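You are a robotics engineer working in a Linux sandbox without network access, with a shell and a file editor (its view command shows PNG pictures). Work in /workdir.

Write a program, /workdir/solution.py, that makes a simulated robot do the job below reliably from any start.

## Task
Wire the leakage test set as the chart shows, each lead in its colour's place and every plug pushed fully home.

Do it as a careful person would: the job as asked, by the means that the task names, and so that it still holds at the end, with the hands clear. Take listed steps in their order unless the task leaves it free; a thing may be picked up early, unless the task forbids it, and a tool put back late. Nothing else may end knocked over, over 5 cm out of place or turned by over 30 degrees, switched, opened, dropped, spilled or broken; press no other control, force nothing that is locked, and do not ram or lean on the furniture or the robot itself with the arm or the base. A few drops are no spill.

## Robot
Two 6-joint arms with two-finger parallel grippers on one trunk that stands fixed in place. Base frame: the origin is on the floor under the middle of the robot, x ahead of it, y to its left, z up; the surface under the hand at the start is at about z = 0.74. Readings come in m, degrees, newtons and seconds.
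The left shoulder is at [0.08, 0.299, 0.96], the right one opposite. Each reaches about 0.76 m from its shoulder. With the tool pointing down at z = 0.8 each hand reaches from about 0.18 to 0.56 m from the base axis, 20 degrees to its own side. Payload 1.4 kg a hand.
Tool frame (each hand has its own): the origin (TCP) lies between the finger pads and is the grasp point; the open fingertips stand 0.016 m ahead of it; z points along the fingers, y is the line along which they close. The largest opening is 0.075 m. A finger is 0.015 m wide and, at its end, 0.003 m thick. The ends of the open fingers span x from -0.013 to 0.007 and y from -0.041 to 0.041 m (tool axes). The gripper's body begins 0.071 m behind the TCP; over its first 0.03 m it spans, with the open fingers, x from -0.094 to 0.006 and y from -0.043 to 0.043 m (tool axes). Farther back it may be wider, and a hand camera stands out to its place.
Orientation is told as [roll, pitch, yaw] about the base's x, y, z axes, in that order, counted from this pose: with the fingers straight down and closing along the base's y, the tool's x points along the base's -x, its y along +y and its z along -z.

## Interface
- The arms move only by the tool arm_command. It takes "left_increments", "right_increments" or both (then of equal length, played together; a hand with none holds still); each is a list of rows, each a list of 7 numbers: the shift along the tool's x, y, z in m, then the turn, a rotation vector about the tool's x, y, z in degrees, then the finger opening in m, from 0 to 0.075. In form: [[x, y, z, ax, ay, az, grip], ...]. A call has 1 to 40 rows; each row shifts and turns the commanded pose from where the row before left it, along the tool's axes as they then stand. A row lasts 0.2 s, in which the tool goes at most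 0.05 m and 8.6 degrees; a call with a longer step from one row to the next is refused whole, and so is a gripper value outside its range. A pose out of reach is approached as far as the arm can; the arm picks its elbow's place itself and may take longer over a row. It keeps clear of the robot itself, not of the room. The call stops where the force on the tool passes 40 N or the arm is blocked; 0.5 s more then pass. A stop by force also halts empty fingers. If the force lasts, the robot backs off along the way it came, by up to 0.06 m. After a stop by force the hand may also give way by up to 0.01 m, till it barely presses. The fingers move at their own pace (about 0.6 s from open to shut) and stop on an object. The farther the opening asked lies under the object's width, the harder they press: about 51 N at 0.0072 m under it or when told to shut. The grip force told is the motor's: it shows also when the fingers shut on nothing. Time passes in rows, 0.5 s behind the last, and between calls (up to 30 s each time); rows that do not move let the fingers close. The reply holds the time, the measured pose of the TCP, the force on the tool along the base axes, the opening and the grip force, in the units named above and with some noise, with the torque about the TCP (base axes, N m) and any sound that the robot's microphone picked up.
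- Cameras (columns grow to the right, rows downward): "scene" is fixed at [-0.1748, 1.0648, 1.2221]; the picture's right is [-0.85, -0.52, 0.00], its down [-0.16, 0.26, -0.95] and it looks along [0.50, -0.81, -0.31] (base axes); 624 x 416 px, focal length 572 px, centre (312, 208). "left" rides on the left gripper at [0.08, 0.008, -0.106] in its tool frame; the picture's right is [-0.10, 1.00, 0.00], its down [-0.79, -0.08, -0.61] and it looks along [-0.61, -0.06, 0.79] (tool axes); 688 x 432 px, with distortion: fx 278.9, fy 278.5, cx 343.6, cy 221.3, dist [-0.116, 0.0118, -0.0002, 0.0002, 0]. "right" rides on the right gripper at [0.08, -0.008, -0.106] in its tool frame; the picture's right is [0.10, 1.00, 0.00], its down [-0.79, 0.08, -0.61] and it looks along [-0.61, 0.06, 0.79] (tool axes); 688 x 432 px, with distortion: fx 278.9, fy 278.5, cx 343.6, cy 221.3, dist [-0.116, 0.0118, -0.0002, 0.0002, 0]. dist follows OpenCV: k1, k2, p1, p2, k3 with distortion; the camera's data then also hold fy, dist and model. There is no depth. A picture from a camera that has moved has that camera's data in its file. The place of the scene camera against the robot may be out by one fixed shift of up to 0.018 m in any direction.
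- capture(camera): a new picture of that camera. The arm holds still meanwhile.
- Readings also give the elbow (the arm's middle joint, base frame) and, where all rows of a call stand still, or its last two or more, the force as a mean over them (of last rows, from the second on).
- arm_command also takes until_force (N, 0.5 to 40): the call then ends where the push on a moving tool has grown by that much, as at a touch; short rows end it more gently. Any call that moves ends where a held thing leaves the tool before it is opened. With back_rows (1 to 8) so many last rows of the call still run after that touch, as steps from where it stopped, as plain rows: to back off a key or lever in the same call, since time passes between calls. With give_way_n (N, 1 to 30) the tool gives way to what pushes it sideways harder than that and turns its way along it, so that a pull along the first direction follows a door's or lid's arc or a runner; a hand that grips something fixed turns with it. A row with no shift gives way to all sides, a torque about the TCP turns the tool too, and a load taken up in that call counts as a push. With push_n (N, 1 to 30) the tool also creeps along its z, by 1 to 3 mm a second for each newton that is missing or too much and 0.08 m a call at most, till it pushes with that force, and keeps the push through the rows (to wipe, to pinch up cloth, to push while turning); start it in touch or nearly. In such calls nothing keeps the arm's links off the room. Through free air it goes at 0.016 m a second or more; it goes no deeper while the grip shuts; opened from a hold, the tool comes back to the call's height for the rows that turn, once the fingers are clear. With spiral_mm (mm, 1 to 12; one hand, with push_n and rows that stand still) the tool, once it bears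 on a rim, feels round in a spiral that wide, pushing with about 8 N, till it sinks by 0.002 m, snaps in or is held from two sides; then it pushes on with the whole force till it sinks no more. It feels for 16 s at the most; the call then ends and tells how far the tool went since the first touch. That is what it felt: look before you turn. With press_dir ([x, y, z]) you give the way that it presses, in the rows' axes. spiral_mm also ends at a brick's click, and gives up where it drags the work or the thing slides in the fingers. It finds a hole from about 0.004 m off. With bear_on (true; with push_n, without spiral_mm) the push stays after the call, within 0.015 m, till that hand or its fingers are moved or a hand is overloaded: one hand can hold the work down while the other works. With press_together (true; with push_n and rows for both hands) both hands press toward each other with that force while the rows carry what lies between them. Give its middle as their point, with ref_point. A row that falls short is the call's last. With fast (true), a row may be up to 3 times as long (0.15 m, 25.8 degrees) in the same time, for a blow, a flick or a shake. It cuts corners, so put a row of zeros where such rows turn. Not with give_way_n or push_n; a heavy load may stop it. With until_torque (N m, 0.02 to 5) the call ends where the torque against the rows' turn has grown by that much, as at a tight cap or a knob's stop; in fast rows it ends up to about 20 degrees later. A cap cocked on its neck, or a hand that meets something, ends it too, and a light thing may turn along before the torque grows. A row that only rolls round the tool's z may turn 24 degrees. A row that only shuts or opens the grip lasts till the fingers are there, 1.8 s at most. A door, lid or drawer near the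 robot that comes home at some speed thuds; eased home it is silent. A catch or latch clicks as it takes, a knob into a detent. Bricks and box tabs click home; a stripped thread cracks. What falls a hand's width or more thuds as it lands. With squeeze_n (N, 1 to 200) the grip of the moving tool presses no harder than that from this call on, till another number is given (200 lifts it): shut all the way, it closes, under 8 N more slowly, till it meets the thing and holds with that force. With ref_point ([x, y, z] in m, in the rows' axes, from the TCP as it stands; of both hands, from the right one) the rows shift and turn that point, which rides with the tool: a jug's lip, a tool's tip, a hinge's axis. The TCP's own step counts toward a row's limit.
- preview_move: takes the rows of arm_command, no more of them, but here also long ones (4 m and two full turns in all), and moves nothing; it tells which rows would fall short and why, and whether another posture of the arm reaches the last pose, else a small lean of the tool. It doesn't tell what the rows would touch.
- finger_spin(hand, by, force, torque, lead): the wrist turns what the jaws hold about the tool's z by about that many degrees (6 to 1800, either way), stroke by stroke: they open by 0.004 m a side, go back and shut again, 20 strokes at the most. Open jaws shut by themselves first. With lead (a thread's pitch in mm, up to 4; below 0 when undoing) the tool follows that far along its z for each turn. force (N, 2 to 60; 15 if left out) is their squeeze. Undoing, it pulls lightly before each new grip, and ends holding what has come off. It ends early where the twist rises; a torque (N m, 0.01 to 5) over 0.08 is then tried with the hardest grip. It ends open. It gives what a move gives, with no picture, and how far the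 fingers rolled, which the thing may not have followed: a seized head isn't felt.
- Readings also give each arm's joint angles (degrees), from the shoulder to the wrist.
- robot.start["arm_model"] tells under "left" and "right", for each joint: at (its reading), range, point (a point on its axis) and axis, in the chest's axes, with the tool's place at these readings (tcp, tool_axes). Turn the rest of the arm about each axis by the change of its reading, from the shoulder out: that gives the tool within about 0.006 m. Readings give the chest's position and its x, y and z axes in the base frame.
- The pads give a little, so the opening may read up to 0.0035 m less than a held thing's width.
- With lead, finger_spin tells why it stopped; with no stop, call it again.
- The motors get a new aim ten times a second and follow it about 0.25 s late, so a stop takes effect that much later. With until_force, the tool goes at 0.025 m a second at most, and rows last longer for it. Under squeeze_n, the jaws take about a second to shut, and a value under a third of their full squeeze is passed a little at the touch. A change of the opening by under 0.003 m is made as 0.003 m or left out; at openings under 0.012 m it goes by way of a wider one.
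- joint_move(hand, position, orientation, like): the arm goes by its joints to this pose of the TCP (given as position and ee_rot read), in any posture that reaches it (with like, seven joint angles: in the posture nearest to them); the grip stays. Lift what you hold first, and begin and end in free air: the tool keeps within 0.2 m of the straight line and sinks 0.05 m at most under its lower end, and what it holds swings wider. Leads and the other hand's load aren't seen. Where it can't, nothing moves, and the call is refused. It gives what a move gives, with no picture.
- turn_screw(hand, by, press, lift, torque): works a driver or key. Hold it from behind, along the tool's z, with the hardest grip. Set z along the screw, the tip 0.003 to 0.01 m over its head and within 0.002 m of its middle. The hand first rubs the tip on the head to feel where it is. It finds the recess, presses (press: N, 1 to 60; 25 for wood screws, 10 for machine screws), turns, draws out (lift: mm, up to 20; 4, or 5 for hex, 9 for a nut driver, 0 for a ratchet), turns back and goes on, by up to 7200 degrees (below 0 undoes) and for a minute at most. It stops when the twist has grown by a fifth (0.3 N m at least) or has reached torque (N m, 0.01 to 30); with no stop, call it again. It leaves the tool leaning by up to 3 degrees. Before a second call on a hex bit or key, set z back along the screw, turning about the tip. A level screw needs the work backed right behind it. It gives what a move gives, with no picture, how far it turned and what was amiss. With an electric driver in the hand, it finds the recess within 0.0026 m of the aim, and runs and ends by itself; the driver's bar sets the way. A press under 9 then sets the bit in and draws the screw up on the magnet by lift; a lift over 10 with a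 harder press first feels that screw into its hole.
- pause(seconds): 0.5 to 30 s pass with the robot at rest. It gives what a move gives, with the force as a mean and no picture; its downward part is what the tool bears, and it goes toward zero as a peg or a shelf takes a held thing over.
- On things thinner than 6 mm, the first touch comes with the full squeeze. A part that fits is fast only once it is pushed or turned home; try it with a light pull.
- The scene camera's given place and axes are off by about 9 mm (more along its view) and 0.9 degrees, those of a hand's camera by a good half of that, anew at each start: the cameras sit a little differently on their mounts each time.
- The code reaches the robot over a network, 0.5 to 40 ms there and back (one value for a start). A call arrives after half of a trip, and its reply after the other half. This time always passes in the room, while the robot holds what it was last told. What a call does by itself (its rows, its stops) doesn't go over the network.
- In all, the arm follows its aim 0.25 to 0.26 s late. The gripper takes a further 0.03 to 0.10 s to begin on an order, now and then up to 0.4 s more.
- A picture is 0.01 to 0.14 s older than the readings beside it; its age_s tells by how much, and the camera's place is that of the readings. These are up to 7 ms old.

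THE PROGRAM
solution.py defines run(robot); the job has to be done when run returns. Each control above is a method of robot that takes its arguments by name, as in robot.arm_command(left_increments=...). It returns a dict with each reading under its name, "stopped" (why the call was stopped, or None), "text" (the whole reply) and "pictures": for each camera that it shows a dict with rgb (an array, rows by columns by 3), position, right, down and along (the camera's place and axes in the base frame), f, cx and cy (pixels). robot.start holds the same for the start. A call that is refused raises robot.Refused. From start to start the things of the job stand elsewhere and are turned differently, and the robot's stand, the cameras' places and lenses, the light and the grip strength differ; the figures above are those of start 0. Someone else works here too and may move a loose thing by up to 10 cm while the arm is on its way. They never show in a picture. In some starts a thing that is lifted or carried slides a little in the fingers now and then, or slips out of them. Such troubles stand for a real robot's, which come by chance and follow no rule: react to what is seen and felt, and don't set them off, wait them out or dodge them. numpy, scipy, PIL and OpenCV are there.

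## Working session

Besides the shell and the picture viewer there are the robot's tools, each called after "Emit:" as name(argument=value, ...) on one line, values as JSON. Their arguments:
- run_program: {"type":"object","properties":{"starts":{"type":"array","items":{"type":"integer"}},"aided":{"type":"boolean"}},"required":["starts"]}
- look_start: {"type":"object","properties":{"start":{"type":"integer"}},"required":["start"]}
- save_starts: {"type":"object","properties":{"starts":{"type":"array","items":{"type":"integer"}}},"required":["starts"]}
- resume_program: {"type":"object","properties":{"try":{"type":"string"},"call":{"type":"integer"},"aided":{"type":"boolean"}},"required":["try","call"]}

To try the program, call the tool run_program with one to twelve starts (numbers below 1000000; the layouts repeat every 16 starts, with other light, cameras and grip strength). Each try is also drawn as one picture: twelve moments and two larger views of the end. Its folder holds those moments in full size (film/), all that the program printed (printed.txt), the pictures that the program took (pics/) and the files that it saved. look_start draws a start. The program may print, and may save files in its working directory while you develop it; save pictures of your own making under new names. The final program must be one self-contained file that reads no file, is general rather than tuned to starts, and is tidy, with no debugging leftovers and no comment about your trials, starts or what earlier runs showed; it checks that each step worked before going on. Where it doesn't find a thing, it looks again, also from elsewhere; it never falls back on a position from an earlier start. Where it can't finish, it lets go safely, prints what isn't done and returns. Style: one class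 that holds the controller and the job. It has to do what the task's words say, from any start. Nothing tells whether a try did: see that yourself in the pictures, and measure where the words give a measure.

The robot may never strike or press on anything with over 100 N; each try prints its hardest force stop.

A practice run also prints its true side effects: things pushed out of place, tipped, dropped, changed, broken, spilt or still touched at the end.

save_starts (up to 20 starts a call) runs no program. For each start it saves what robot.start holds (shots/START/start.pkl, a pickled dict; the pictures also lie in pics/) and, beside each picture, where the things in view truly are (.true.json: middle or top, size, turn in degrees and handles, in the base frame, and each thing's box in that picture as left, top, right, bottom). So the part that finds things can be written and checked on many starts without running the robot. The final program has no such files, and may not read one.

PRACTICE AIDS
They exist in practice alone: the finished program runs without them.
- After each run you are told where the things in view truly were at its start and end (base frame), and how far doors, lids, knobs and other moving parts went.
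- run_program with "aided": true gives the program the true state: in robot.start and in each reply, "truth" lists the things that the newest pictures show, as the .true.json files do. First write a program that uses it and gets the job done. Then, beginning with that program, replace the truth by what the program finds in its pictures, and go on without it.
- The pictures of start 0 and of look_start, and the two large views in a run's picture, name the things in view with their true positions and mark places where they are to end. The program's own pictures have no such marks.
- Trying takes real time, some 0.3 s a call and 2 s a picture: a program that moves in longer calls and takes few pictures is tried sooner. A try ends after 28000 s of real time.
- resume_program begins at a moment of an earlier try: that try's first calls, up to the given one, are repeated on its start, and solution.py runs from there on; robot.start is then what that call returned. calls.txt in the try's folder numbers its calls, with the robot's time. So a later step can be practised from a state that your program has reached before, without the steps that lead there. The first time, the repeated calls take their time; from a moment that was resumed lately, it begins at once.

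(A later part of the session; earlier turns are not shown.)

```bash
cd /workdir; cat src/4_move.py; sed -n 1,330p src/5_job.py
```

```text
    # ---------------------------------------------------------------- moving

    def rows_between(self, hand, here, aim, step):
        """Rows that take the commanded pose straight from one tool pose to another."""
        change = twist(inverse(here) @ aim)
        count = int(max(1, np.ceil(np.linalg.norm(change[:3]) / step), np.ceil(np.linalg.norm(change[3:]) / 0.12)))
        shifts = [pose(turn=-change[3:] * index / count)[:3, :3] @ change[:3] / count for index in range(count)]
        return [np.r_[shift, np.degrees(change[3:] / count), self.grip[hand]].tolist() for shift in shifts]

    def play(self, hand, rows, **options):
        """Play rows on one hand; returns why they were cut short, or None."""
        for first in range(0, len(rows), 40):
            self.reading = self.robot.arm_command(**{hand + "_increments": rows[first:first + 40]}, **options)
            if self.reading["stopped"] or OUT_OF_REACH in self.reading["text"]:
                return self.reading["stopped"] or OUT_OF_REACH
        return None

    def still(self, hand, count=1):
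        return [[0.0] * 6 + [self.grip[hand]]] * count

    def follow(self, hand, aims, step, **options):
        """Take the tool's reading through these poses, passing over those on the way that are out of
        reach; returns why it did not get to the last one, or None."""
        while True:
            starts = [self.tool_reading(hand)] + aims
            rows = [row for here, aim in zip(starts, aims) for row in self.rows_between(hand, here, aim, step)]
            stopped = self.play(hand, rows + self.still(hand), **options)
            if stopped != OUT_OF_REACH or len(aims) == 1:
                return stopped
            distances = [np.linalg.norm(aim[:3, 3] - self.reading[hand + "_position"]) for aim in aims[:-1]]
            aims = aims[np.argmin(distances) + 1:]

    def move(self, hand, *targets, step=0.03, **options):
        """Take the hand through these poses on the bench; returns why it was stopped, or None."""
        return self.follow(hand, [self.aim_for(hand, target)[0] for target in targets], step, **options)

    def settle(self, hand, target, tolerance):
        """Work off what the joints' friction leaves of the way to a pose; tolerance goes by the bench's axes."""
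        for _ in range(8):
            here = self.where(hand)
            miss = twist(inverse(here) @ target)
            if np.all(np.abs(here[:3, 3] - target[:3, 3]) < tolerance) and np.linalg.norm(miss[3:]) < 0.012:
                break
            if self.force(hand) > SNAG or self.move(hand, here @ pose(0.7 * miss[:3], 0.5 * miss[3:])):
                break

    def set_grip(self, hand, opening, **options):
        self.grip[hand] = opening
        self.play(hand, self.still(hand, 2), **options)

    def park(self, hand):
        """Take a hand up and out to its own side."""
        here, rest = self.tool_reading(hand), hand_pose((0.28, 0.42 * SIDE[hand], 0.99), 0, 0)
        if self.follow(hand, [pose((0, 0, max(0, 0.9 - here[2, 3]))) @ here, rest], 0.04):
            self.reading = self.robot.joint_move(hand=hand, position=rest[:3, 3].tolist(), orientation=[0, 0, 0],
                                                 like=list(self.robot.start[hand + "_joint angles"]))

    def on_bench(self, target):
        """A pose in the base frame as a pose on the bench."""
        return inverse(pose(self.errors[:3], (0, 0, self.errors[3]))) @ target

    def survey(self, hand):
        """Look at the instruments from all over the working space and calibrate this hand."""
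        side, views = SIDE[hand], []
        self.set_grip(hand, OPEN)
        for x, y, z, yaw, tilt in SEARCH_POSES:
            self.follow(hand, [hand_pose((x, side * y, z), yaw, tilt)], 0.04)
            views.append(self.snap(hand))
            sighting = self.find_sockets(views[-1])
            if sighting:
                break
        else:
            raise self.Stuck("the %s hand's camera does not find the sockets" % hand)
        self.sightings.append(sighting)
        self.calibrate()
        for x, y, z, yaw, tilt in SURVEY_POSES:
            target = hand_pose((x, side * y, z), side * yaw, tilt)
            if self.aim_for(hand, target)[1] > 3:
                self.move(hand, target, step=0.04)
                views.append(self.snap(hand))
                sighting = self.find_sockets(views[-1])
                if sighting:
                    self.sightings.append(sighting)
                    self.calibrate()
        if not self.find_fingertips(views):
            raise self.Stuck("the %s hand's fingertips do not show" % hand)
        views = self.refit_views(views)
        if not views:
            raise self.Stuck("the %s hand's camera does not make out the panels" % hand)
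        self.note_bench_colour(views)
        return views


    # ---------------------------------------------------------------- finding the way

    def use(self, hand):
        """Make room for this hand."""
        if self.working != hand:
            self.park(self.working)
        self.working = hand

    def travel(self, hand, target, height=0.1, step=0.03, **options):
        """Go to a pose by way of a height at which the fingers pass over plugs and cables."""
        start = self.where(hand)
        way = [pose((0, 0, max(0, height - end[2, 3]))) @ end for end in (start, target)]
        if np.linalg.norm(twist(inverse(start) @ target)[3:]) > 2.2:
            way.insert(1, hand_pose((way[0][:3, 3] + way[1][:3, 3]) / 2, 0, TILT))
        return self.move(hand, *way, target, step=step, **options)

    def shift(self, hand, *steps, **options):
        """Move the hand by these steps along the bench's axes, each counted from where it is now."""
        return self.move(hand, *[pose(step) @ self.where(hand) for step in steps], step=0.012, **options)

    def as_seen(self, view, target):
        """The pose to ask for so that the hand truly gets to the target, going by its last picture."""
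        return self.where(view.hand) @ inverse(self.hand_in(view)) @ target

    def spare(self, hand, target):
        """The degrees that the joints have to spare at a pose and a little beyond and above it."""
        return min(self.aim_for(hand, pose(shift) @ target)[1] for shift in ((0.012, 0, 0), (0, 0, 0.06)))

    def clearance(self, target, gap):
        """How far a hand at this pose stays from the instruments, the plugs in them and the robot's stand."""
        camera = lattice((0.05, 0.1), (-0.032, 0.032), (-0.15, -0.1))
        parts = [GRIPPER, camera] + [(FINGER + [0, gap / 2, 0]) * [1, side, 1] for side in (-1, 1)]
        points = apply(target, np.vstack([np.linspace(first, second, 12) for part in parts
                                          for first, second in itertools.combinations(part, 2)]))
        boxes = [((0, -0.236, -1), (0.2, 0.236, 0.075)), ((0.03, -0.236, -1), (0.2, -0.1, 0.11)),
                 ((-1, -1, -1), self.on_bench(pose(TRUNK))[:3, 3] + [0, 1, 0])]
        boxes += [((-0.038, y - 0.007, -1), (0, y + 0.007, 0.047)) for y in SOCKET_Y[list(self.plugged)]]
        return min(np.maximum(low - points, points - high).max(1).min() for low, high in boxes)

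    def reaches(self, hand, target):
        return self.spare(hand, target) > 5 and self.clearance(target, 0.026) > 0.001

    def middle(self):
        """The y on the bench that lies straight ahead of the robot."""
        return self.on_bench(pose((0.4, 0, 0)))[1, 3]

    def overview(self, y, ahead=0.0):
        """Two pictures from above of the bench around this y."""
        hand = self.working
        if SIDE[hand] * (y - self.middle()) < -0.06:
            hand = HANDS[1 - HANDS.index(hand)]
        self.use(hand)
        self.grip[hand] = OPEN
        views = []
        for x, aside in ((-0.2, -0.035), (-0.13, 0.035)):
            targets = [hand_pose((x + ahead, y + aside, 0.15), 0, tilt) for tilt in (3, 12, 24)]
            self.travel(hand, max(targets, key=lambda target: min(self.aim_for(hand, target)[1], 3)), step=0.04)
            views.append(self.look(hand))
        return views

    def clutter(self, views, points, but=None):
        """How much the leads, but for one, cover these places (0 to 1)."""
        total = weight = 0
        for view in views:
            pixels = self.pixels(view, points)
            shown = sample(self.clear_mask(view), pixels)
            leads = np.max([self.likeness(view, colour) for colour in HUES if colour != but], 0)
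            if but:
                leads = leads * (1 - cv2.dilate(self.likeness(view, but), np.ones((3, 3))))
            total, weight = total + shown * sample(leads, pixels), weight + shown
        return (total + 0.01) / (weight + 0.1)

    # ---------------------------------------------------------------- taking a plug and putting it down

    @staticmethod
    def hold_on(plug, turn=0, tilt=TILT, back=0.0):
        """The hand's pose on a resting plug, turned against it by some degrees or set back onto its cable,
        and the plug's pose in that hand once the fingers have squared it up."""
        pads = pose(apply(plug, [-0.007, 0, 0]), (0, 0, heading(plug) + np.radians(turn)))
        pads = pads @ pose(turn=(0, -np.arcsin(plug[2, 0]) * np.cos(np.radians(turn)), 0))
        grasp = pose(-back * plug[:3, 0] - [0, 0, min(back / 10, 0.0035)]) @ pads
        grasp = grasp @ hand_pose((-0.006, 0, -0.0025), 0, tilt)
        return grasp, inverse(grasp) @ pads @ pose(turn=(0, 0, np.pi * (abs(turn) > 90))) @ pose((0.007, 0, 0))

    def holds_plug(self, hand):
        return abs(self.gap(hand) - 2 * BODY[1] + 0.0008) < 0.002

    def rise_in_hand(self, view, held):
        """How far the plug has risen between the pads by the edges in the picture, or None if it has pivoted."""
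        expected, logs = self.hand_in(view) @ held, np.log(view.rgb + 10)
        down, across = np.gradient(logs, axis=(0, 1))
        ridges = (2 * logs - np.roll(logs, 2, 0) - np.roll(logs, -2, 0)).mean(2)
        rises = np.arange(-0.012, 0.0061, 0.00025)
        rear_edge = np.linspace([-0.0154, -0.005, 0.0064], [-0.0154, 0.005, 0.0064], 7)

        def strength(image, points):
            values = sample(image, self.pixels(view, points + rises[:, None, None] * expected[:3, 2]))
            values = np.linalg.norm(values, axis=2) if values.ndim == 3 else values
            return (values / (np.abs(values) + 0.15)).mean(1)

        outline, whole = {}, {}
        for pivot in range(-48, 4, 3):
            plug = expected @ pose(turn=(0, np.radians(pivot), 0))
            points, normals, kinds = self.plug_outline(apply(inverse(plug), view.pose[:3, 3]))
            ends = [points[(kinds == 0) & (np.abs(normals[:, 1]) < 0.75) & (end * points[:, 0] > 0)] for end in (-1, 1)]
            outline[pivot] = sum(strength(down, apply(plug, end)) for end in ends)
            outline[pivot] += 0.5 * strength(across, apply(plug, points[kinds == 1]))
            whole[pivot] = (outline[pivot] + strength(ridges, apply(plug, rear_edge))).max()
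        print("   slide %.1f %.2f" % (rises[outline[0].argmax()] * 1e3 - 0.3, max(whole[p] for p in whole if p < -6) - max(whole[-3], whole[0], whole[3])))
        if max(whole[pivot] for pivot in whole if pivot < -6) > max(whole[-3], whole[0], whole[3]) + 0.3:
            return None
        return rises[outline[0].argmax()] - RIM

    def see_held(self, view, held):
        """The plug's pose in the hand as the picture shows it, or None if it has slid too far or is gone."""
        rise = self.rise_in_hand(view, held)
        if rise is None or abs(rise) > 0.005 or not self.holds_plug(view.hand):
            return None
        return held @ pose((0, 0, rise * (0.5 if abs(rise) < 0.002 else 1)))

    def held_alone(self, view, colour, held):
        """Whether the held plug is of this colour and no other cable runs over it between the fingers."""
        top, rear = (self.pixels(view, apply(self.hand_in(view) @ held, face)) for face in (
            lattice(np.linspace(-0.011, 0.011, 9), np.linspace(-0.004, 0.004, 11), [BODY[2]]),
            lattice([-BODY[0]], (-0.0055, -0.004, 0.004, 0.0055), np.linspace(-0.005, 0.005, 5))))
        edges = np.linalg.norm(sample(np.dstack(np.gradient(np.log(view.rgb + 10), axis=(0, 1))), top), axis=1)
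        own = colour == "black" or sample(self.likeness(view, colour), rear).mean() > 0.25
        print("   hidden %.2f %.2f %.2f" % (1 - sample(self.open_to(view, colour), top).mean(), (edges > 0.15).mean(), sample(self.likeness(view, colour), rear).mean() + (colour == "black")))
        return own and sample(self.open_to(view, colour), top).mean() > 0.85 and (edges > 0.15).mean() < 0.35

    def way_in(self, views, colour, grasp, tried):
        """Where the shut fingers can come down beside or on a plug without landing on another cable,
        as a shift from the grasp in its own level axes."""
        level = lying(*grasp[:2, 3], facing(grasp))
        column = lattice(np.linspace(-0.003, 0.013, 6), np.linspace(-0.007, 0.007, 8), (0.009, 0.018, 0.027))
        shifts = lattice((0, -0.016, 0.014), (0, -0.008, 0.008, -0.016, 0.016), [0])
        cost = self.clutter(views, apply(level, shifts[:, None] + column), colour).mean(1)
        cost += 2 * np.linalg.norm(shifts, axis=1) + [0.3 * tried.count(index) for index in range(len(shifts))]
        print("   way", cost.round(2))
        tried.append(cost.argmin())
        return level[:3, :3] @ shifts[cost.argmin()]

    def close_look(self, hand, plug, style):
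        """Look at a plug from beside and from behind; returns the pictures and its pose, or None for that."""
        hover = pose((0, 0, 0.05)) @ self.hold_on(plug.pose, **style)[0]
        sides = [pose((0, 0, 0.03)) @ hover @ pose((0, aside, 0)) for aside in (-0.055, 0.055)]
        room = [min(self.spare(hand, side), 15) + min(1000 * self.clearance(side, 0.03), 15) for side in sides]
        self.travel(hand, sides[np.argmax(room)])
        views = [self.look(hand)]
        self.move(hand, pose((0, 0, 0.02)) @ hover, hover)
        if distance(self.where(hand), hover) > 0.02:
            raise self.Stuck("the %s hand does not get to a %s plug" % (hand, plug.colour))
        views.append(self.look(hand))
        flat = lying(*plug.pose[:2, 3], heading(plug.pose))
        flat, share = self.fit_plug(views[1:], plug.colour, flat, LYING, (8, 5, 3, 2))
        self.note("flat", plug.colour, flat, share)
        poses = [self.resting(views, plug.colour, guess, (6, 4, 3, 2)) for guess in (flat, plug.pose)]
        if poses[0] is flat and share > 0.7:
            poses = [flat]
        scores = [self.plug_score(views, plug.colour, seen) for seen in poses]
        self.note("hover", plug.colour, poses[np.argmax(scores)], max(scores))
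        return views, poses[np.argmax(scores)] if max(scores) > 0.25 else None

    def pick(self, hand, plug, style):
        """Shut the fingers on a plug or its cable; returns the plug's pose in the hand, or None.  The fingers
        come down shut and open only just above the plug, so that they part any cables that hang over it."""
        self.use(hand)
        self.grip[hand] = opening = 0.024 + 0.0003 * min(abs(style["turn"]), 180 - abs(style["turn"]))
        views, seen = self.close_look(hand, plug, style)
        if seen is None:
            self.mistaken.append(plug)
            return None
        plug.pose = seen
        grasp, held = self.hold_on(seen, **style)
        aside = self.way_in(views, plug.colour, grasp, self.ways_tried)
        grasp = self.as_seen(views[1], grasp)
        self.set_grip(hand, 0.0)
        above = pose((0, 0, 0.02)) @ grasp
        self.move(hand, pose(aside + [0, 0, 0.025]) @ above, pose(aside + [0, 0, 0.001]) @ above, step=0.008)
        if aside.any():
            self.settle(hand, pose(aside) @ above, 0.002)
            self.move(hand, above, step=0.005)
        self.settle(hand, above, 0.0015)
        for narrower, aside in ((0, 0), (0.005, 0), (0, 0.0035), (0, -0.0035)):
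            target = grasp @ pose((0, aside, 0))
            self.set_grip(hand, opening - narrower)
            if not self.move(hand, pose((0, 0, 0.001)) @ target, step=0.005, until_force=SNAG):
                self.settle(hand, target, 0.0013)
            if self.where(hand)[2, 3] < grasp[2, 3] + 0.004:
                self.set_grip(hand, 0.0)
                break
            self.move(hand, above, step=0.005)
            self.settle(hand, above, 0.0015)
        if self.grip[hand] > 0 or self.gap(hand) < (0.001 if style["back"] else 0.007):
            self.note("shut", plug.colour, seen, 0)
            self.setbacks += 1
            self.let_go(hand)
            return None
        if style["back"]:
            return held
        view = self.look(hand)
        off = twist(inverse(self.hand_in(view) @ held) @ self.hold_on(seen)[0] @ self.hold_on(seen)[1])
        held = held @ pose(np.clip(off[:3], -0.004, 0.004) * [1, 0, 1], off[3:] * [0, 1, 0])
        self.note("shut", plug.colour, self.hand_in(view) @ held, self.hand_in(view)[2, 3])
        return held

    def lift(self, hand, colour, held):
        """Raise the plug a little; returns whether it comes freely and alone."""
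        back = -0.01 * (self.where(hand) @ held)[:3, 0]
        if not self.holds_plug(hand) or self.shift(hand, back + [0, 0, 0.006], back + [0, 0, 0.04], until_force=SNAG):
            return False
        view = self.look(hand)
        self.note("lifted", colour, self.hand_in(view) @ held, 0)
        rise = self.rise_in_hand(view, held) if held[1, 1] > 0 else None
        return self.holds_plug(hand) and (rise is None or self.held_alone(view, colour, held @ pose((0, 0, rise))))

    def anchor(self, plug):
        """Where the other end of a plug's lead is."""
        ends = [self.seat(socket) for socket in self.sockets_of(plug.colour) if socket in self.plugged]
        return (ends + [twin.pose for twin in self.loose[plug.colour] if twin is not plug] + [plug.pose])[0][:2, 3]

    def carry(self, hand, held, goal, anchor):
        """Take the held plug to a pose in an arc as high as its lead allows, whose other end is at the
        anchor.  The cable thus comes out from under others and is laid over them.  Returns whether it got there."""
        start, end = self.where(hand), goal @ inverse(held)
        swing = facing(end) - facing(start)
        way = []
        for share in np.linspace(0, 1, 7):
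            step = pose(turn=(0, 0, share * swing)) @ start
            step[:3, 3] = start[:3, 3] + share * (end[:3, 3] - start[:3, 3])
            step[0, 3] = min(step[0, 3], -0.085)
            step[2, 3] = np.clip(np.sqrt(max(0, SLACK ** 2 - np.sum((step[:2, 3] - anchor) ** 2))), 0.075, 0.18)
            while step[2, 3] > 0.095 and self.aim_for(hand, step)[1] < 3:
                step[2, 3] -= 0.02
            way.append(step)
        stopped = self.move(hand, *way, pose((0, 0, 0.03)) @ end, end, step=0.02, until_force=SNAG)
        return not stopped and self.holds_plug(hand)

    def let_go(self, hand):
        """Open the fingers a little and raise them."""
        self.set_grip(hand, 0.024)
        self.shift(hand, (-0.002, 0, 0.015), (-0.008, 0, 0.06))

    def overhang(self, colours, places):
        """How far these places lie within the loops of such leads when plugged in (below 0: outside them)."""
        depths = [np.full(len(places), -1.0)]
        for colour in colours:
            left, right = SOCKET_Y[self.sockets_of(colour)]
            halves = [[(0, end), (-0.06, end)] + [(x, (left + right) / 2 + side * y) for x, y in LOOP]
                      for end, side in ((left, 1), (right, -1))]
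            loop = np.float32(halves[0] + halves[1][::-1])
            depths.append([cv2.pointPolygonTest(loop, (float(place[0]), float(place[1])), True) for place in places])
        return np.max(depths, 0)

    def covered(self, plugs, order):
        """Those of these plugs over which other leads come to hang if the leads are plugged in this order."""
        return [plug for plug in plugs
                if self.overhang(order[:order.index(plug.colour)], [plug.pose[:, 3]])[0] > -LOOP_ROOM]

    def free_spot(self, views, hand, held, plug, near, taker, but=None):
        """A pose for a plug on the bench near this place: clear of the leads (but for one) and of their loops,
        on its own side of its twin, turned as its cable comes, and in reach of this hand and of the taker."""
        anchor, front = self.anchor(plug), self.on_bench(pose(TRUNK))[0, 3] + 0.16
        spots = lattice(np.arange(max(front, -0.22), -0.065, 0.01), np.arange(-0.22, 0.241, 0.01))
        yaws = np.clip(3 * (spots[:, 1] - anchor[1]), -0.5, 0.5)
        patch = lattice(np.arange(-0.033, 0.037, 0.003), np.arange(-0.018, 0.019, 0.003), (-0.004, 0.018))
        patches = np.array([apply(lying(*spot, yaw), patch) for spot, yaw in zip(spots, yaws)])
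        hanging = set(self.order[:self.order.index(plug.colour)] + list(self.plugged.values())) - {plug.colour}
        cost = self.clutter(views, patches, but).mean(1) + 0.6 * np.linalg.norm(spots - near, axis=1)
        cost += 4 * np.maximum(0, self.overhang(hanging, spots) + 1.5 * LOOP_ROOM)
        cost += 10 * np.maximum(0, np.linalg.norm(spots - anchor, axis=1) + 0.02 - SLACK)
        cost += sum(10 * np.maximum(0, SIDE[arm] * (self.middle() - spots[:, 1]) - 0.21) for arm in (hand, taker))
        if len(self.loose[plug.colour]) > 1:
            cost += 6 * np.maximum(0, 0.03 - np.sign(plug.pose[1, 3] - anchor[1]) * (spots[:, 1] - anchor[1]))
        for turned in (False, True):
            for index in np.argsort(cost)[:80]:
                for share in (0.25, 0.5, 0.75, 1) if turned else (0, -0.8):
                    spot = lying(*spots[index], share * heading(plug.pose) if turned else (1 - share) * yaws[index])
                    if self.reaches(hand, spot @ inverse(held)) and (
                            turned or self.reaches(taker, self.hold_on(spot)[0])):
                        return spot
        return lying(*plug.pose[:2, 3], heading(plug.pose))

    def slide_to(self, hand, held, spot):
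        """Slide the held plug to this pose on the bench, as far as its lead lets it come, and let go."""
        target = spot @ inverse(held)
        if not self.travel(hand, pose((0, 0, 0.002)) @ target, 0.008, 0.01, until_force=SNAG):
            self.settle(hand, target, (0.005, 0.005, 0.002))
        self.let_go(hand)

    def lay_down(self, hand, held, spot):
        """Put the held plug on the bench, from behind so that its cable trails it."""
        behind = pose((0, 0, 0.006)) @ spot @ pose((-0.025, 0, 0)) @ inverse(held)
        if self.travel(hand, behind, 0.06, 0.015, until_force=SNAG) not in (None, OUT_OF_REACH):
            here = self.where(hand)
            self.shift(hand, (min(0, -0.07 - here[0, 3]), 0, 0.01 - here[2, 3]), until_force=SNAG)
            self.let_go(hand)
        else:
            self.slide_to(hand, held, spot)

    # ---------------------------------------------------------------- plugging in

    def at_socket(self, socket):
        return self.seat(socket) @ inverse(self.hold_on(lying(0, 0))[1])

    def line_up(self, hand, socket, held, offset):
        """Bring the pin's tip just before its socket; returns the plug's pose in the hand and the gap that
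        is left, or None for both if the plug has slid too far."""
        target = pose(offset - [PIN_LENGTH + 0.004, 0, 0]) @ self.seat(socket)
        for tries in range(6):
            view = self.look(hand)
            seen = self.see_held(view, held)
            if seen is None:
                return None, None
            self.note("near", self.chart[socket], self.hand_in(view) @ seen, 0)
            miss = apply(self.hand_in(view) @ seen, [PIN_TIP, 0, 0]) - [0, SOCKET_Y[socket], SOCKET_Z] - offset
            if tries == 5 or tries and np.linalg.norm(miss[1:]) < 0.0009:
                return seen, -miss[0]
            aim = self.as_seen(view, target @ inverse(seen))
            self.move(hand, aim, step=0.008)
            self.settle(hand, aim, (0.0015, 0.0005, 0.0005))

    def press(self, hand, held, gap):
        """Push the held plug straight in, ever harder, and rock it where it sticks.  The soft joints are
        wound up so that their force acts along the pin.  Returns how deep the pin got, whether it went
        into the hole and whether it snapped home."""
        start, origin = self.posture(hand, self.joint_reading(hand)), self.where(hand)
        bench = pose(turn=(0, 0, self.errors[3]))[:3, :3]
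        tip = start.tool[:3, 3] + bench @ (apply(origin @ held, [PIN_TIP, 0, 0]) - apply(origin, -FINGERTIPS))
```

```bash
cd /workdir; sed -n 331,700p src/5_job.py; cat full.py devlib.py
```

```text
        jacobian = np.c_[np.cross(start.axes, tip - start.points), start.axes].T
        command, aside = start.tool, np.array([0.0, 0.0, -1.5])

        def lean(travel, force, pitch=0, yaw=0):
            nonlocal command
            joints = np.linalg.solve(jacobian, np.r_[bench[:, 0] * travel, bench @ np.radians([0, pitch, yaw])])
            joints += jacobian[:3].T @ bench @ (aside * min(1, force / 8) + [force, 0, 0]) / STIFFNESS
            aim = self.posture(hand, start.joints + np.degrees(joints)).tool
            stopped = self.play(hand, self.rows_between(hand, command, aim, 0.012) + self.still(hand, 3))
            command = self.posture(hand, self.joint_reading(hand)).tool if stopped else aim
            return stopped

        depth, depths, most, entered, snapped = max(0.002, -gap), {}, HARDEST_PUSH, False, False
        log = []  # dev
        for force, pitch, yaw in PUSHES:
            push = min(force, most)
            stopped = lean(gap + depth + FLEX * push, push, pitch, yaw)
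            depths[force] = self.where(hand)[0, 3] - origin[0, 3] - gap - FLEX * push
            log.append("%d/%d/%d:%.1f(%.0f,%.0f,%.0f)" % (force, pitch, yaw, depths[force] * 1e3, *self.reading[hand + "_ft_force"]))  # dev
            if snapped or stopped and not entered:
                break
            felt = bench.T @ self.reading[hand + "_ft_force"]
            if stopped:
                most = push - 3
            elif not (pitch or yaw):
                most = min(most, max(push, push + HARDEST_PUSH + felt[0]))
            depth = depths[force] if force else depth
            snapped = "snap" in str(self.reading.get("heard"))
            entered = entered or force == 12 and (depth > 0.011 or depth - depths[4] > 0.003)
            if force >= 12 and not (entered or snapped):
                break
            if force >= 7:
                aside[1:] += 0.4 * felt[1:]
        print("   press", *log, snapped)
        if entered or snapped:
            lean(gap + depth, 1.5)
        else:
            lean(gap + depth - 0.002, 0)
        return depth, entered, snapped

    def insert(self, hand, socket, held, anchor):
        """Take the held plug to its socket and push it in; returns whether it was left there."""
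        before = pose((-PIN_LENGTH - 0.018, 0, 0)) @ self.seat(socket)
        if not self.carry(hand, held, before, anchor):
            return False
        for offset in np.array([[0, 0, 0], [0, 0, 0], [0, 0, 0.002], [0, 0, -0.002]]):
            seen, gap = self.line_up(hand, socket, held, offset)
            if seen is None:
                return False
            depth, entered, snapped = self.press(hand, seen, gap)
            if snapped or entered and self.see_held(self.look(hand), seen) is not None:
                return True
            if not entered and abs(depth - 0.0025) > 0.002:
                held = held @ pose((np.clip(0.0025 - depth, -0.005, 0.005), 0, 0))
            self.shift(hand, (-0.018 - max(0, depth), 0, 0))
            if not self.holds_plug(hand):
                return True
        return False

    def hand_for(self, socket):
        """The hand to work at a socket: the one in use if it reaches well."""
        spare = {hand: self.spare(hand, self.at_socket(socket)) for hand in HANDS}
        return self.working if spare[self.working] > 20 else max(spare, key=spare.get)

    def look_at(self, socket, aside=0.0):
        """A picture of a socket and its neighbours from close above."""
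        hand = self.hand_for(socket)
        self.use(hand)
        self.grip[hand] = 0.024
        self.travel(hand, pose((-0.01, aside, 0.06)) @ self.at_socket(socket))
        return self.look(hand)

    def standing_out(self, view, socket):
        """How far the plug in this socket is from home, or None if the picture shows none there."""
        fits = []
        for start in (0, -0.004, -0.008, -0.012):
            guess = pose((start, 0, 0)) @ self.seat(socket)
            plug, share = self.fit_plug([view], self.chart[socket], guess, SEATED, (3, 2, 2), in_hand=True)
            fits.append((share, self.seat(socket)[0, 3] - plug[0, 3]))
        print("   out", socket, np.round(fits, 4).tolist())
        share, out = max(fits)
        return out if share > 0.47 else None

    def push_home(self, view, socket, out):
        """Take hold of a plug that stands out of its socket and push it in."""
        hand, held = view.hand, self.hold_on(lying(0, 0))[1]
        grasp = self.as_seen(view, pose((-out, 0, 0)) @ self.at_socket(socket))
        self.move(hand, pose((0, 0, 0.02)) @ grasp, step=0.01)
        self.settle(hand, pose((0, 0, 0.02)) @ grasp, 0.0015)
        self.move(hand, grasp, step=0.005)
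        self.settle(hand, grasp, (0.0015, 0.0007, 0.0015))
        self.set_grip(hand, 0.0)
        if self.holds_plug(hand):
            self.press(hand, held, out - PIN_LENGTH)
        self.let_go(hand)

    def secure(self, socket):
        """See that the plug in this socket is fully home, or strike it off the list if it has come out."""
        out, allowed = None, HOME
        for aside in (0.0, 0.025, -0.025, 0.0):
            view = self.look_at(socket, aside)
            out = self.standing_out(view, socket)
            self.note("in", self.chart[socket], self.seat(socket), 0)
            if out is not None:
                if out < allowed:
                    return True
                self.push_home(view, socket, out)
                allowed = 2 * HOME
        if out is None:
            del self.plugged[socket]
        return False

    def inspect(self):
        """Look at all plugs once more and note the sockets in which they are fully home."""
        self.checked = set()
        groups = [(0, 1), (2, 3), (4, 5, 6), (7, 8, 9)]
        for group in groups if self.working == "left" else groups[::-1]:
            view = self.look_at(group[1], SOCKET_Y[list(group)].mean() - SOCKET_Y[group[1]])
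            for socket in group:
                out = self.standing_out(view, socket)
                if out is not None:
                    self.plugged[socket] = self.chart[socket]
                if socket in self.plugged and (out is not None and out < HOME or self.secure(socket)):
                    self.checked.add(socket)

    # ---------------------------------------------------------------- the job

    def read_chart(self):
        for hand in (self.working, *HANDS):
            self.use(hand)
            readings = []
            for x, y, z, yaw, tilt in CHART_POSES:
                target = hand_pose((x, y, z), yaw, tilt)
                if self.spare(hand, target) > 5:
                    self.travel(hand, target, step=0.04)
                    readings.append(self.chart_colours(self.snap(hand)))
                    if readings[-1] and readings.count(readings[-1]) == 2:
                        return readings[-1]
        raise self.Stuck("the chart cannot be read")

    def sockets_of(self, colour):
        return [socket for socket in range(10) if self.chart[socket] == colour]

    def open_sockets(self, colour):
        return [socket for socket in self.sockets_of(colour) if socket not in self.plugged]

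    def locate(self, colour):
        """Find the loose plugs of a lead, first where they were last seen, then all along the bench.
        Returns them and the pictures that show them."""
        wanted, best, shown = len(self.open_sockets(colour)), [], []
        places = []
        if self.loose[colour]:
            x, y = np.mean([plug.pose[:2, 3] for plug in self.loose[colour]], 0)
            places = [(np.clip(x + 0.12, -0.07, 0.03), y)]
        for x, y in places + [(0, SOCKET_Y[self.sockets_of(colour)].mean()), (0.03, 0.17), (-0.05, 0.09), (0.03, 0),
                              (-0.05, -0.09), (0.03, -0.17), (-0.06, 0.2), (-0.06, -0.2)]:
            views = self.overview(y, x)
            plugs = self.find_plugs(views, colour)
            for plug in plugs:
                plug.score *= 0.6 ** sum(distance(plug.pose, other.pose) < 0.012 for other in self.mistaken)
                plug.score *= 0.5 if abs(plug.pose[1, 3]) > 0.275 else 1
                plug.score *= apply(plug.pose, [[PIN_TIP, 0, 0], [RELIEF_END, 0, 0]])[:, 0].max() < 0.008
            plugs = self.distinct(plugs)[:wanted]
            for plug in plugs:  # dev
                self.note("found", colour, plug.pose, plug.score)
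            if plugs and (not best or plugs[0].score > best[0].score):
                best, shown = plugs, views
            if best and best[0].score > 0.42:
                break
        if not best:
            raise self.Stuck("no loose %s plug is to be seen" % colour)
        self.loose[colour] = [plug for plug in best if plug.score > min(0.42, 0.7 * best[0].score)]
        return self.loose[colour], shown

    @staticmethod
    def pair_up(plugs, sockets):
        """Which plug goes into which socket next: the plug on the sockets' side, and into the farther
        socket unless that drags the other plug along."""
        side = np.sign(SOCKET_Y[sockets].mean() - np.mean([plug.pose[1, 3] for plug in plugs]))
        plugs = sorted(plugs, key=lambda plug: -side * plug.pose[1, 3])
        sockets = sorted(sockets, key=lambda socket: -side * SOCKET_Y[socket])
        drags = abs(SOCKET_Y[sockets[0]] - plugs[-1].pose[1, 3]) > 0.34
        return plugs[0], sockets[-1 if drags else 0]

    def choose_grasp(self, plug, socket=None):
        """The hand and the style in which to take a plug, and whether it can go straight to this socket.
        A plug that the fingers cannot get at, or that has given trouble, is taken by its cable."""
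        backs = (0.0, 0.02, 0.035, 0.05) if self.setbacks < 2 else (0.02, 0.035, 0.05, 0.0)
        self.setbacks = self.setbacks if self.setbacks < 2 else 0
        spare_there = {hand: 0 if socket is None else self.spare(hand, self.at_socket(socket)) for hand in HANDS}
        for back in backs:
            options = []
            for hand, turn, tilt in itertools.product(HANDS, (0, 15, -15, 30, -30, 180), (TILT, 14, 0)):
                grasp, tipped = (self.hold_on(plug.pose, turn, tilt + more, back)[0] for more in (0, 10))
                spare = min(self.spare(hand, grasp), self.aim_for(hand, tipped)[1])
                if spare > 4 and self.clearance(grasp, 0.026) > 0.001:
                    direct = turn != 180 and tilt == TILT and not back and spare_there[hand] > 8
                    spare = min(spare, spare_there[hand] if direct else 30, 30)
                    worth = 100 * direct - min(abs(turn), 40) + 0.2 * tilt + 0.5 * spare + 3 * (hand == self.working)
                    options.append((worth, hand, dict(turn=turn, tilt=tilt, back=back), direct))
            if options:
                return max(options, key=lambda option: option[0])[1:]
        raise self.Stuck("a %s plug lies out of reach" % plug.colour)

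    def advance(self, colour):
        """Take one of a lead's loose plugs into its socket, or at least to a better place."""
        plugs, views = self.locate(colour)
        plug, socket = self.pair_up(plugs, self.open_sockets(colour))
        hand, style, direct = self.choose_grasp(plug, socket)
        print(colour, socket, hand, style["turn"], "%d%s" % (style["tilt"], "/CABLE" * (style["back"] > 0)), direct)  # dev
        self.use(hand)
        if not direct:
            views = views + self.overview(self.middle(), -0.05)
        held = self.pick(hand, plug, style)
        if held is None:
            return
        if style["back"]:
            self.draw_out(views, hand, held, plug, socket)
        elif self.lift(hand, colour, held):
            self.ways_tried, self.setbacks = [], 0
            self.deliver(views, hand, held, plug, socket, direct)
        else:
            self.setbacks += 2
            if self.gap(hand) > 0.007:
                self.shift(hand, (0, 0, (plug.pose @ inverse(held) - self.where(hand))[2, 3] + 0.003), until_force=SNAG)
            self.let_go(hand)
        if socket not in self.plugged:  # dev
            self.note("laid", colour, plug.pose, 0)

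    def draw_out(self, views, hand, held, plug, socket):
        """Pull a plug backward into the open by its cable."""
        back = -plug.pose[:2, 0]
        self.shift(hand, (0.02 * min(0, back[0]), 0.02 * back[1], 0.003), until_force=SNAG)
        near = plug.pose[:2, 3] + 0.06 * back
        plug.pose = self.free_spot(views, hand, held, plug, near, self.hand_for(socket), plug.colour)
        self.slide_to(hand, held, plug.pose)

    def deliver(self, views, hand, held, plug, socket, direct):
        """Put the lifted plug into its socket or, failing that, down where it can be taken well."""
        anchor = self.anchor(plug)
        if direct and self.insert(hand, socket, held, anchor):
            self.plugged[socket] = plug.colour
            self.loose[plug.colour] = [twin for twin in self.loose[plug.colour] if twin is not plug]
            self.let_go(hand)
            self.secure(socket)
        elif self.gap(hand) > 0.007:
            plug.pose = self.free_spot(views, hand, held, plug, (-0.12, SOCKET_Y[socket]), self.hand_for(socket))
            if not direct:
                self.carry(hand, held, pose((0, 0, 0.03)) @ plug.pose, anchor)
            self.lay_down(hand, held, plug.pose)
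        else:
            self.let_go(hand)

    def clear_away(self, colour, order):
        """Slide this lead's plugs out of the space over which the leads before it in this order will hang."""
        for _ in range(3):
            plugs, views = self.locate(colour)
            for plug in self.covered(plugs, order):
                hand, style, _ = self.choose_grasp(plug)
                held = self.hold_on(plug.pose, **style)[1]
                spot = self.free_spot(views, hand, held, plug, plug.pose[:2, 3], hand, colour)
                if distance(spot, plug.pose) > 0.02:
                    break
            else:
                return
            print(colour, None, hand, style["turn"], "%d%s" % (style["tilt"], "/CABLE" * (style["back"] > 0)), False)  # dev
            held = self.pick(hand, plug, style)
            if held is not None:
                plug.pose, self.ways_tried, self.setbacks = spot, [], 0
                self.slide_to(hand, held, spot)
                self.note("laid", colour, plug.pose, 0)
            if not self.covered(plugs, order):
                return

    def make_room(self, colour):
        """Clear the plugs of later leads out of the space over which this lead will hang."""
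        order = self.order[self.order.index(colour):]
        views = self.overview(SOCKET_Y[self.sockets_of(colour)].mean())
        for other in order[:0:-1]:
            plugs = self.distinct(self.find_plugs(views, other), 0.42)[:2]
            if self.covered(plugs, [colour, other]):
                self.loose[other] = plugs
                self.clear_away(other, order)

    def plug_in(self, colour):
        """Plug in what is loose of this lead."""
        for _ in range(7):
            if self.open_sockets(colour):
                self.advance(colour)

    def attempt(self, step, *arguments):
        """Run one step of the job; if it gets stuck, tell why and put down what the hand holds."""
        try:
            return step(*arguments)
        except (self.Stuck, self.robot.Refused, np.linalg.LinAlgError) as reason:
            print("A step did not work:", reason)
        hand = self.working
        if self.grip[hand] == 0 and self.holds_plug(hand):
            here = self.where(hand)
            self.lay_down(hand, self.hold_on(lying(0, 0))[1], lying(min(here[0, 3], -0.09), here[1, 3], facing(here)))
        return None

    def prepare(self):
        """Calibrate both hands, read the chart, find the leads and choose their order."""
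        self.errors, self.sightings = self.expected_errors()[0], []
        for hand in ("right", "left"):
            self.use(hand)
            self.survey(hand)
        self.chart = self.read_chart()
        found = {colour: [] for colour in HUES}
        for y in (0.13, -0.13):
            views = self.overview(y)
            for colour in HUES:
                found[colour] += self.find_plugs(views, colour)
        for colour in HUES:
            self.loose[colour] = self.distinct(found[colour], 0.42)[:2]
        plugs = sum(self.loose.values(), [])
        self.order = list(min(itertools.permutations(HUES),
                              key=lambda order: len(self.covered(plugs, order)) + 1.5 * (order != tuple(HUES))))

    def wire(self):
        """Plug the leads in and check them, in up to four rounds."""
        for turn in range(4):
            for colour in self.order:
                if turn == 0 and colour != self.order[-1]:
                    self.attempt(self.make_room, colour)
                self.attempt(self.plug_in, colour)
            self.attempt(self.inspect)
            if len(self.checked) == len(SOCKET_Y):
                break

    def do_job(self):
        """Do the whole job, take the hands clear and tell what is not done."""
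        for _ in range(2):
            if self.chart is None:
                self.attempt(self.prepare)
        if self.chart:
            self.wire()
        self.attempt(self.park, self.working)
        if self.chart is None:
            print("Not done: no lead is plugged in, as the test set or its chart could not be made out.")
            return
        for socket, colour in enumerate(self.chart):
            if socket not in self.checked:
                print("Not done: no %s plug was seen fully home in socket %d from the left." % (colour, socket + 1))
import sys,traceback,time; sys.path.insert(0,'/workdir')
from devlib import *
exec(source())
def run(robot):
    t0=time.time(); r=Spy(robot); w=dev_class(globals())(r); f=None
    try:
        w.do_job(); print(w.order); f=sorted(set(range(10))-w.checked)
    except Exception: traceback.print_exc(file=sys.stdout)
    w.dump(); import resource; print('real',round(time.time()-t0),round(time.process_time()),resource.getrusage(0).ru_maxrss>>10); print(' '*3000,'faulty',f)
import pickle,time,numpy as np,cv2,os
np.set_printoptions(suppress=True,precision=4,linewidth=170)
def source(parts=None):
    import glob
    return ''.join(open(f).read() for f in sorted(glob.glob('/workdir/src/*.py')) if parts is None or f.split('/')[-1][0] in parts)
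class Spy:
    """logs calls of the robot"""
    def __init__(s,r): s.r=r; s.start=r.start; s.Refused=r.Refused; s.n=0; s.truth=r.start.get('truth'); s.log=[]; s.last=r.start
    def __getattr__(s,name):
        def f(**kw):
            o=getattr(s.r,name)(**kw); s.n+=1
            if o.get('truth'): s.truth=o['truth']
            if 'clock' in o: s.last=o
            if o.get('stopped'): print('   [stop]',s.n,o['stopped'].split('(the readings')[0].split('; the comm')[0])
            if 'out of reach' in o.get('text',''): print('   [short]',s.n,o['text'].split('out of reach')[1].split('\n')[0][-90:])
            ex={k:v for k,v in o.items() if not k.startswith(('left','right','chest')) and k not in('text','pictures','truth','clock','stopped','taken')}
            ex={k:v for k,v in ex.items() if not k.startswith('stop')}
            if ex: print('   [extra]',s.n,ex)
            return o
        return f
def mm(v): return (np.asarray(v)*1e3).round(1)
def revive(cls,robot,path):
    r=Spy(robot); w=cls.__new__(cls); w.__dict__.update(pickle.load(open(path,'rb'))); w.robot=r; w.reading=r.pause(seconds=.5); return r,w
def dev_class(G):
    """subclass that logs views and compares with the truth"""
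    B=G['LeakageSetWiring']; apply=G['apply']; heading=G['heading']
    class Dev(B):
        views=[]
        def snap(s,hand):
            v=B.snap(s,hand); Dev.views.append(dict(hand=hand,pose=v.pose,gap=v.gap,n=s.robot.n,plugged=dict(s.plugged),truth=s.robot.truth,tips=s.fingertips[hand],lens={k:x for k,x in v.lens.items() if k!='rgb'})); return v
        def look(s,hand):
            v=B.look(s,hand); Dev.views[-1]['pose']=v.pose; return v
        def play(s,hand,rows,**o):
            st=B.play(s,hand,rows,**o); import sys as _s
            f=_s._getframe(1); names=[]
            while f and f.f_code.co_name not in('run',): names.append(f.f_code.co_name); f=f.f_back
            h=s.where(hand)
            print(s.robot.n,'%.1f'%s.reading['clock'],hand[0],'<'.join(names[:4]),len(rows),mm(h[:3,3]),np.round(s.reading[hand+'_ft_force']).astype(int),'g%.1f'%(1e3*s.reading[hand+'_finger_gap']),str(st)[:12] if st else '',file=open('trace.txt','a'))
            return st
        def locate(s,c):
            s.save('state%d.pkl'%s.robot.n); s.dump(); s.count=getattr(s,'count',0)+1
            if s.count>getattr(s,'limit',24): raise RuntimeError('limit')
            return B.locate(s,c)
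        def origin(s):
            return np.array([min((.49,.54),key=lambda x:abs(x-s.errors[0])),min((-.072,-.022,.028,.078,.128,.178),key=lambda y:abs(y-s.errors[1])),.74])
        def note(s,tag,colour,p,val):
            t=''
            T=[t for t in (s.robot.truth or []) if t['name']==colour+' banana plug']
            if T:
                c=apply(p,[.0085,0,0]); k=min(T,key=lambda t:np.linalg.norm(t['centre']-s.origin()-c))
                t=' err %s %.0f tilt %s'%(mm(c-(k['centre']-s.origin())),(np.degrees(heading(p))-k['yaw']+45)%90-45,k['tilt'])
            print(' %s %s n%d p%d %s h%.0f p%.1f q%.3f gap%.1f%s'%(tag,colour,s.robot.n,len(Dev.views)-1,mm(p[:3,3]),np.degrees(heading(p)),np.degrees(np.arcsin(p[2,0])),val,1e3*s.reading[s.working+'_finger_gap'],t))
        def save(s,name='state.pkl'):
            pickle.dump({k:v for k,v in s.__dict__.items() if k not in('robot','reading')},open(name,'wb'))
        def dump(s):
            s.save('end.pkl')
            pickle.dump(Dev.views,open('views.pkl','wb'))
    return Dev
```

```bash
cd /workdir; export OMP_NUM_THREADS=1; cat solution.py; python3 - <<'E'
import pickle,numpy as np
np.set_printoptions(suppress=True,precision=1,linewidth=170)
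R=pickle.load(open('runs/022_start35/reach.pkl','rb'))
print(len(R))
for r in R[:70]:
    print(np.round(r[0],0), np.round(r[1][:3,3]*1000), r[2][:200].replace('\n',' '))
E
```

```text
import sys; sys.path.insert(0,'/workdir')
from devlib import *
exec(source())
def ik(self,hand,aim):
    posture = self.posture(hand, np.array([0.0, 25.0, 100.0, 40.0, 90.0, 0.0]))
    for _ in range(40):
        miss = np.r_[aim[:3, 3] - posture.tool[:3, 3], twist(aim @ inverse(posture.tool))[3:]]
        if np.abs(miss).max() < 2e-4: return posture.joints
        jacobian = np.c_[np.cross(posture.axes, posture.tool[:3, 3] - posture.points), posture.axes].T
        step = np.degrees(np.linalg.solve(jacobian.T @ jacobian + 1e-5 * np.eye(6), jacobian.T @ miss))
        posture = self.posture(hand, posture.joints + step * min(1, 25 / np.abs(step).max()))
    return None
def run(robot):
    w=LeakageSetWiring(robot); rng=np.random.default_rng(0); out=[]
    w.park('left'); w.follow('right',[hand_pose((.35,-.05,.9),20,20)],.04)
    while len(out)<160:
        aim=hand_pose((rng.uniform(.33,.52),rng.uniform(0,.25),rng.uniform(.755,.88)),rng.uniform(-30,75),rng.uniform(10,40))
        j=ik(w,'right',aim)
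        if j is None or j[2]>60: continue
        ch=twist(inverse(w.tool_reading('right'))@aim)
        o=robot.preview_move(right_increments=[np.r_[ch[:3],np.degrees(ch[3:]),.03].tolist()])
        out.append((j,aim,o['text']))
    print({k:str(v)[:200] for k,v in o.items()})
    pickle.dump(out,open('reach.pkl','wb'))
    # really go there
    for tilt in (28,38):
        print(w.follow('right',[hand_pose((.41,.185,.85),63,tilt),hand_pose((.41,.185,.80),63,tilt)],.02),w.joint_reading('right'),ik(w,'right',hand_pose((.41,.185,.80),63,tilt)),w.reading['text'][:300])
    print(w.arm['right'])
160
[ 49.  68.  49.  54. 123.  75.] [451.  67. 760.] every row is in reach
[ 48.  76.  20.  49. 103.  17.] [503. 152. 846.] every row is in reach
[ 40.  53.  56.  58. 119.  63.] [485.   1. 862.] every row is in reach
[45. 64. 56. 35. 90. -1.] [461.  97. 772.] every row is in reach
[ 52.  56.  47.  56.  84. -16.] [389. 121. 866.] every row is in reach
[ 47.  60.  49.  55. 104.  39.] [439.  80. 829.] every row is in reach
[ 45.  69.  33.  63. 122.  61.] [499.  57. 833.] every row is in reach
[ 53.  63.  37.  75. 100.  58.] [359. 113. 855.] every row is in reach
[ 34.  50.  60.  39.  74. -25.] [512.  37. 877.] every row is in reach
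[ 44.  52.  58.  54.  83. -22.] [421.  58. 855.] every row is in reach
[51. 59. 39. 65. 97. 21.] [395. 108. 876.] every row is in reach
[ 62.  64.  45.  65. 129.  81.] [367. 132. 820.] every row is in reach
[55. 79. 17. 51. 84. -9.] [405. 218. 814.] every row is in reach
[ 43.  66.  54.  43. 122.  60.] [504.  32. 764.] every row is in reach
[57. 80. 28. 40. 97. 11.] [410. 219. 766.] every row is in reach
[ 65.  78.  23.  68. 124.  71.] [354. 182. 790.] every row is in reach
[ 62.  53.  60.  41. 101.  22.] [332. 178. 845.] every row is in reach
[ 59.  66.  47.  54.  87. -13.] [333. 145. 779.] every row is in reach
[ 42.  62.  51.  37.  83. -13.] [486.  98. 813.] every row is in reach
[ 54.  56.  57.  38. 102.  20.] [409. 154. 842.] every row is in reach
[ 53.  65.  49.  49. 116.  55.] [429. 116. 791.] every row is in reach
[ 56.  62.  48.  50. 111.  45.] [399. 144. 821.] every row is in reach
[49. 71. 35. 47. 96. 12.] [458. 140. 803.] every row is in reach
[ 56.  51.  57.  44. 112.  36.] [403. 141. 878.] every row is in reach
[42. 58. 59. 32. 95.  8.] [495.  79. 819.] every row is in reach
[ 53.  59.  59.  45. 115.  55.] [415. 102. 793.] every row is in reach
[57. 69. 42. 58. 90.  2.] [345. 134. 776.] every row is in reach
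[ 51.  70.  38.  59. 101.  43.] [401. 118. 782.] every row is in reach
[ 51.  75.  36.  38. 101.  17.] [456. 165. 766.] every row is in reach
[ 41.  58.  49.  67. 105.  70.] [441.  29. 839.] every row is in reach
[ 55.  63.  39.  62. 122.  62.] [424. 118. 858.] every row is in reach
[ 37.  66.  55.  42. 103.  35.] [499.  19. 756.] every row is in reach
[59. 60. 43. 52. 88. -4.] [347. 184. 863.] every row is in reach
[ 46.  57.  54.  33. 103.  17.] [493. 117. 859.] every row is in reach
[ 57.  74.  29.  66. 101.  46.] [354. 154. 789.] every row is in reach
[ 37.  67.  26.  72.  86. -14.] [485.  22. 869.] every row is in reach
[41. 69. 48. 31. 91.  1.] [515.  91. 765.] every row is in reach
[ 66.  54.  58.  49. 121.  56.] [331. 166. 851.] every row is in reach
[60. 63. 51. 50. 97. 23.] [330. 158. 793.] every row is in reach
[ 62.  66.  42.  60. 125.  69.] [370. 157. 817.] every row is in reach
[ 54.  55.  53.  46. 114.  39.] [428. 129. 866.] every row is in reach
[ 59.  66.  40.  51. 110.  39.] [383. 177. 823.] every row is in reach
[ 43.  65.  55.  36.  78. -26.] [458.  93. 761.] every row is in reach
[ 38.  64.  47.  55. 106.  49.] [493.  20. 803.] every row is in reach
[ 65.  73.  27.  61. 111.  45.] [332. 207. 817.] every row is in reach
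[49. 65. 49. 43. 87. -7.] [427. 124. 785.] every row is in reach
[ 63.  65.  54.  53. 123.  75.] [350. 142. 767.] every row is in reach
[53. 68. 28. 51. 84. -9.] [416. 197. 870.] every row is in reach
[ 46.  65.  45.  56.  84. -24.] [425.  83. 798.] every row is in reach
[ 48.  70.  23.  65. 110.  41.] [462. 110. 859.] every row is in reach
[48. 63. 41. 55. 98. 20.] [441. 106. 837.] every row is in reach
[ 59.  62.  53.  65. 116.  89.] [345. 115. 794.] every row is in reach
[ 51.  73.  30.  71. 101.  56.] [387. 117. 801.] every row is in reach
[43. 76. 25. 49. 96. 10.] [514. 110. 806.] every row is in reach
[42. 48. 59. 53. 89. -4.] [442.  39. 880.] every row is in reach
[ 54.  70.  35.  41. 111.  28.] [458. 178. 823.] every row is in reach
[34. 70. 43. 50. 88. -7.] [513.   1. 765.] every row is in reach
[ 42.  63.  47.  55. 101.  37.] [456.  52. 805.] every row is in reach
[ 48.  58.  46.  54. 120.  52.] [477.  76. 869.] every row is in reach
[ 57.  78.  23.  59. 122.  55.] [427. 163. 797.] every row is in reach
[41. 51. 58. 57. 89. -4.] [431.  26. 863.] every row is in reach
[ 40.  62.  56.  50.  84. -25.] [449.  30. 782.] every row is in reach
[ 39.  69.  48.  38.  78. -24.] [498.  76. 761.] every row is in reach
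[ 55.  64.  46.  64. 128.  79.] [419.  90. 821.] every row is in reach
[ 36.  65.  51.  42.  81. -21.] [504.  39. 777.] every row is in reach
[43. 78. 30. 39. 86. -6.] [510. 133. 773.] every row is in reach
[38. 60. 55. 45. 90.  0.] [482.  31. 802.] every row is in reach
[ 62.  81.  18.  59. 120.  50.] [383. 204. 795.] every row is in reach
[ 58.  65.  57.  46. 123.  69.] [392. 120. 758.] every row is in reach
[ 52.  53.  52.  69. 118.  78.] [400.  66. 874.] every row is in reach
```

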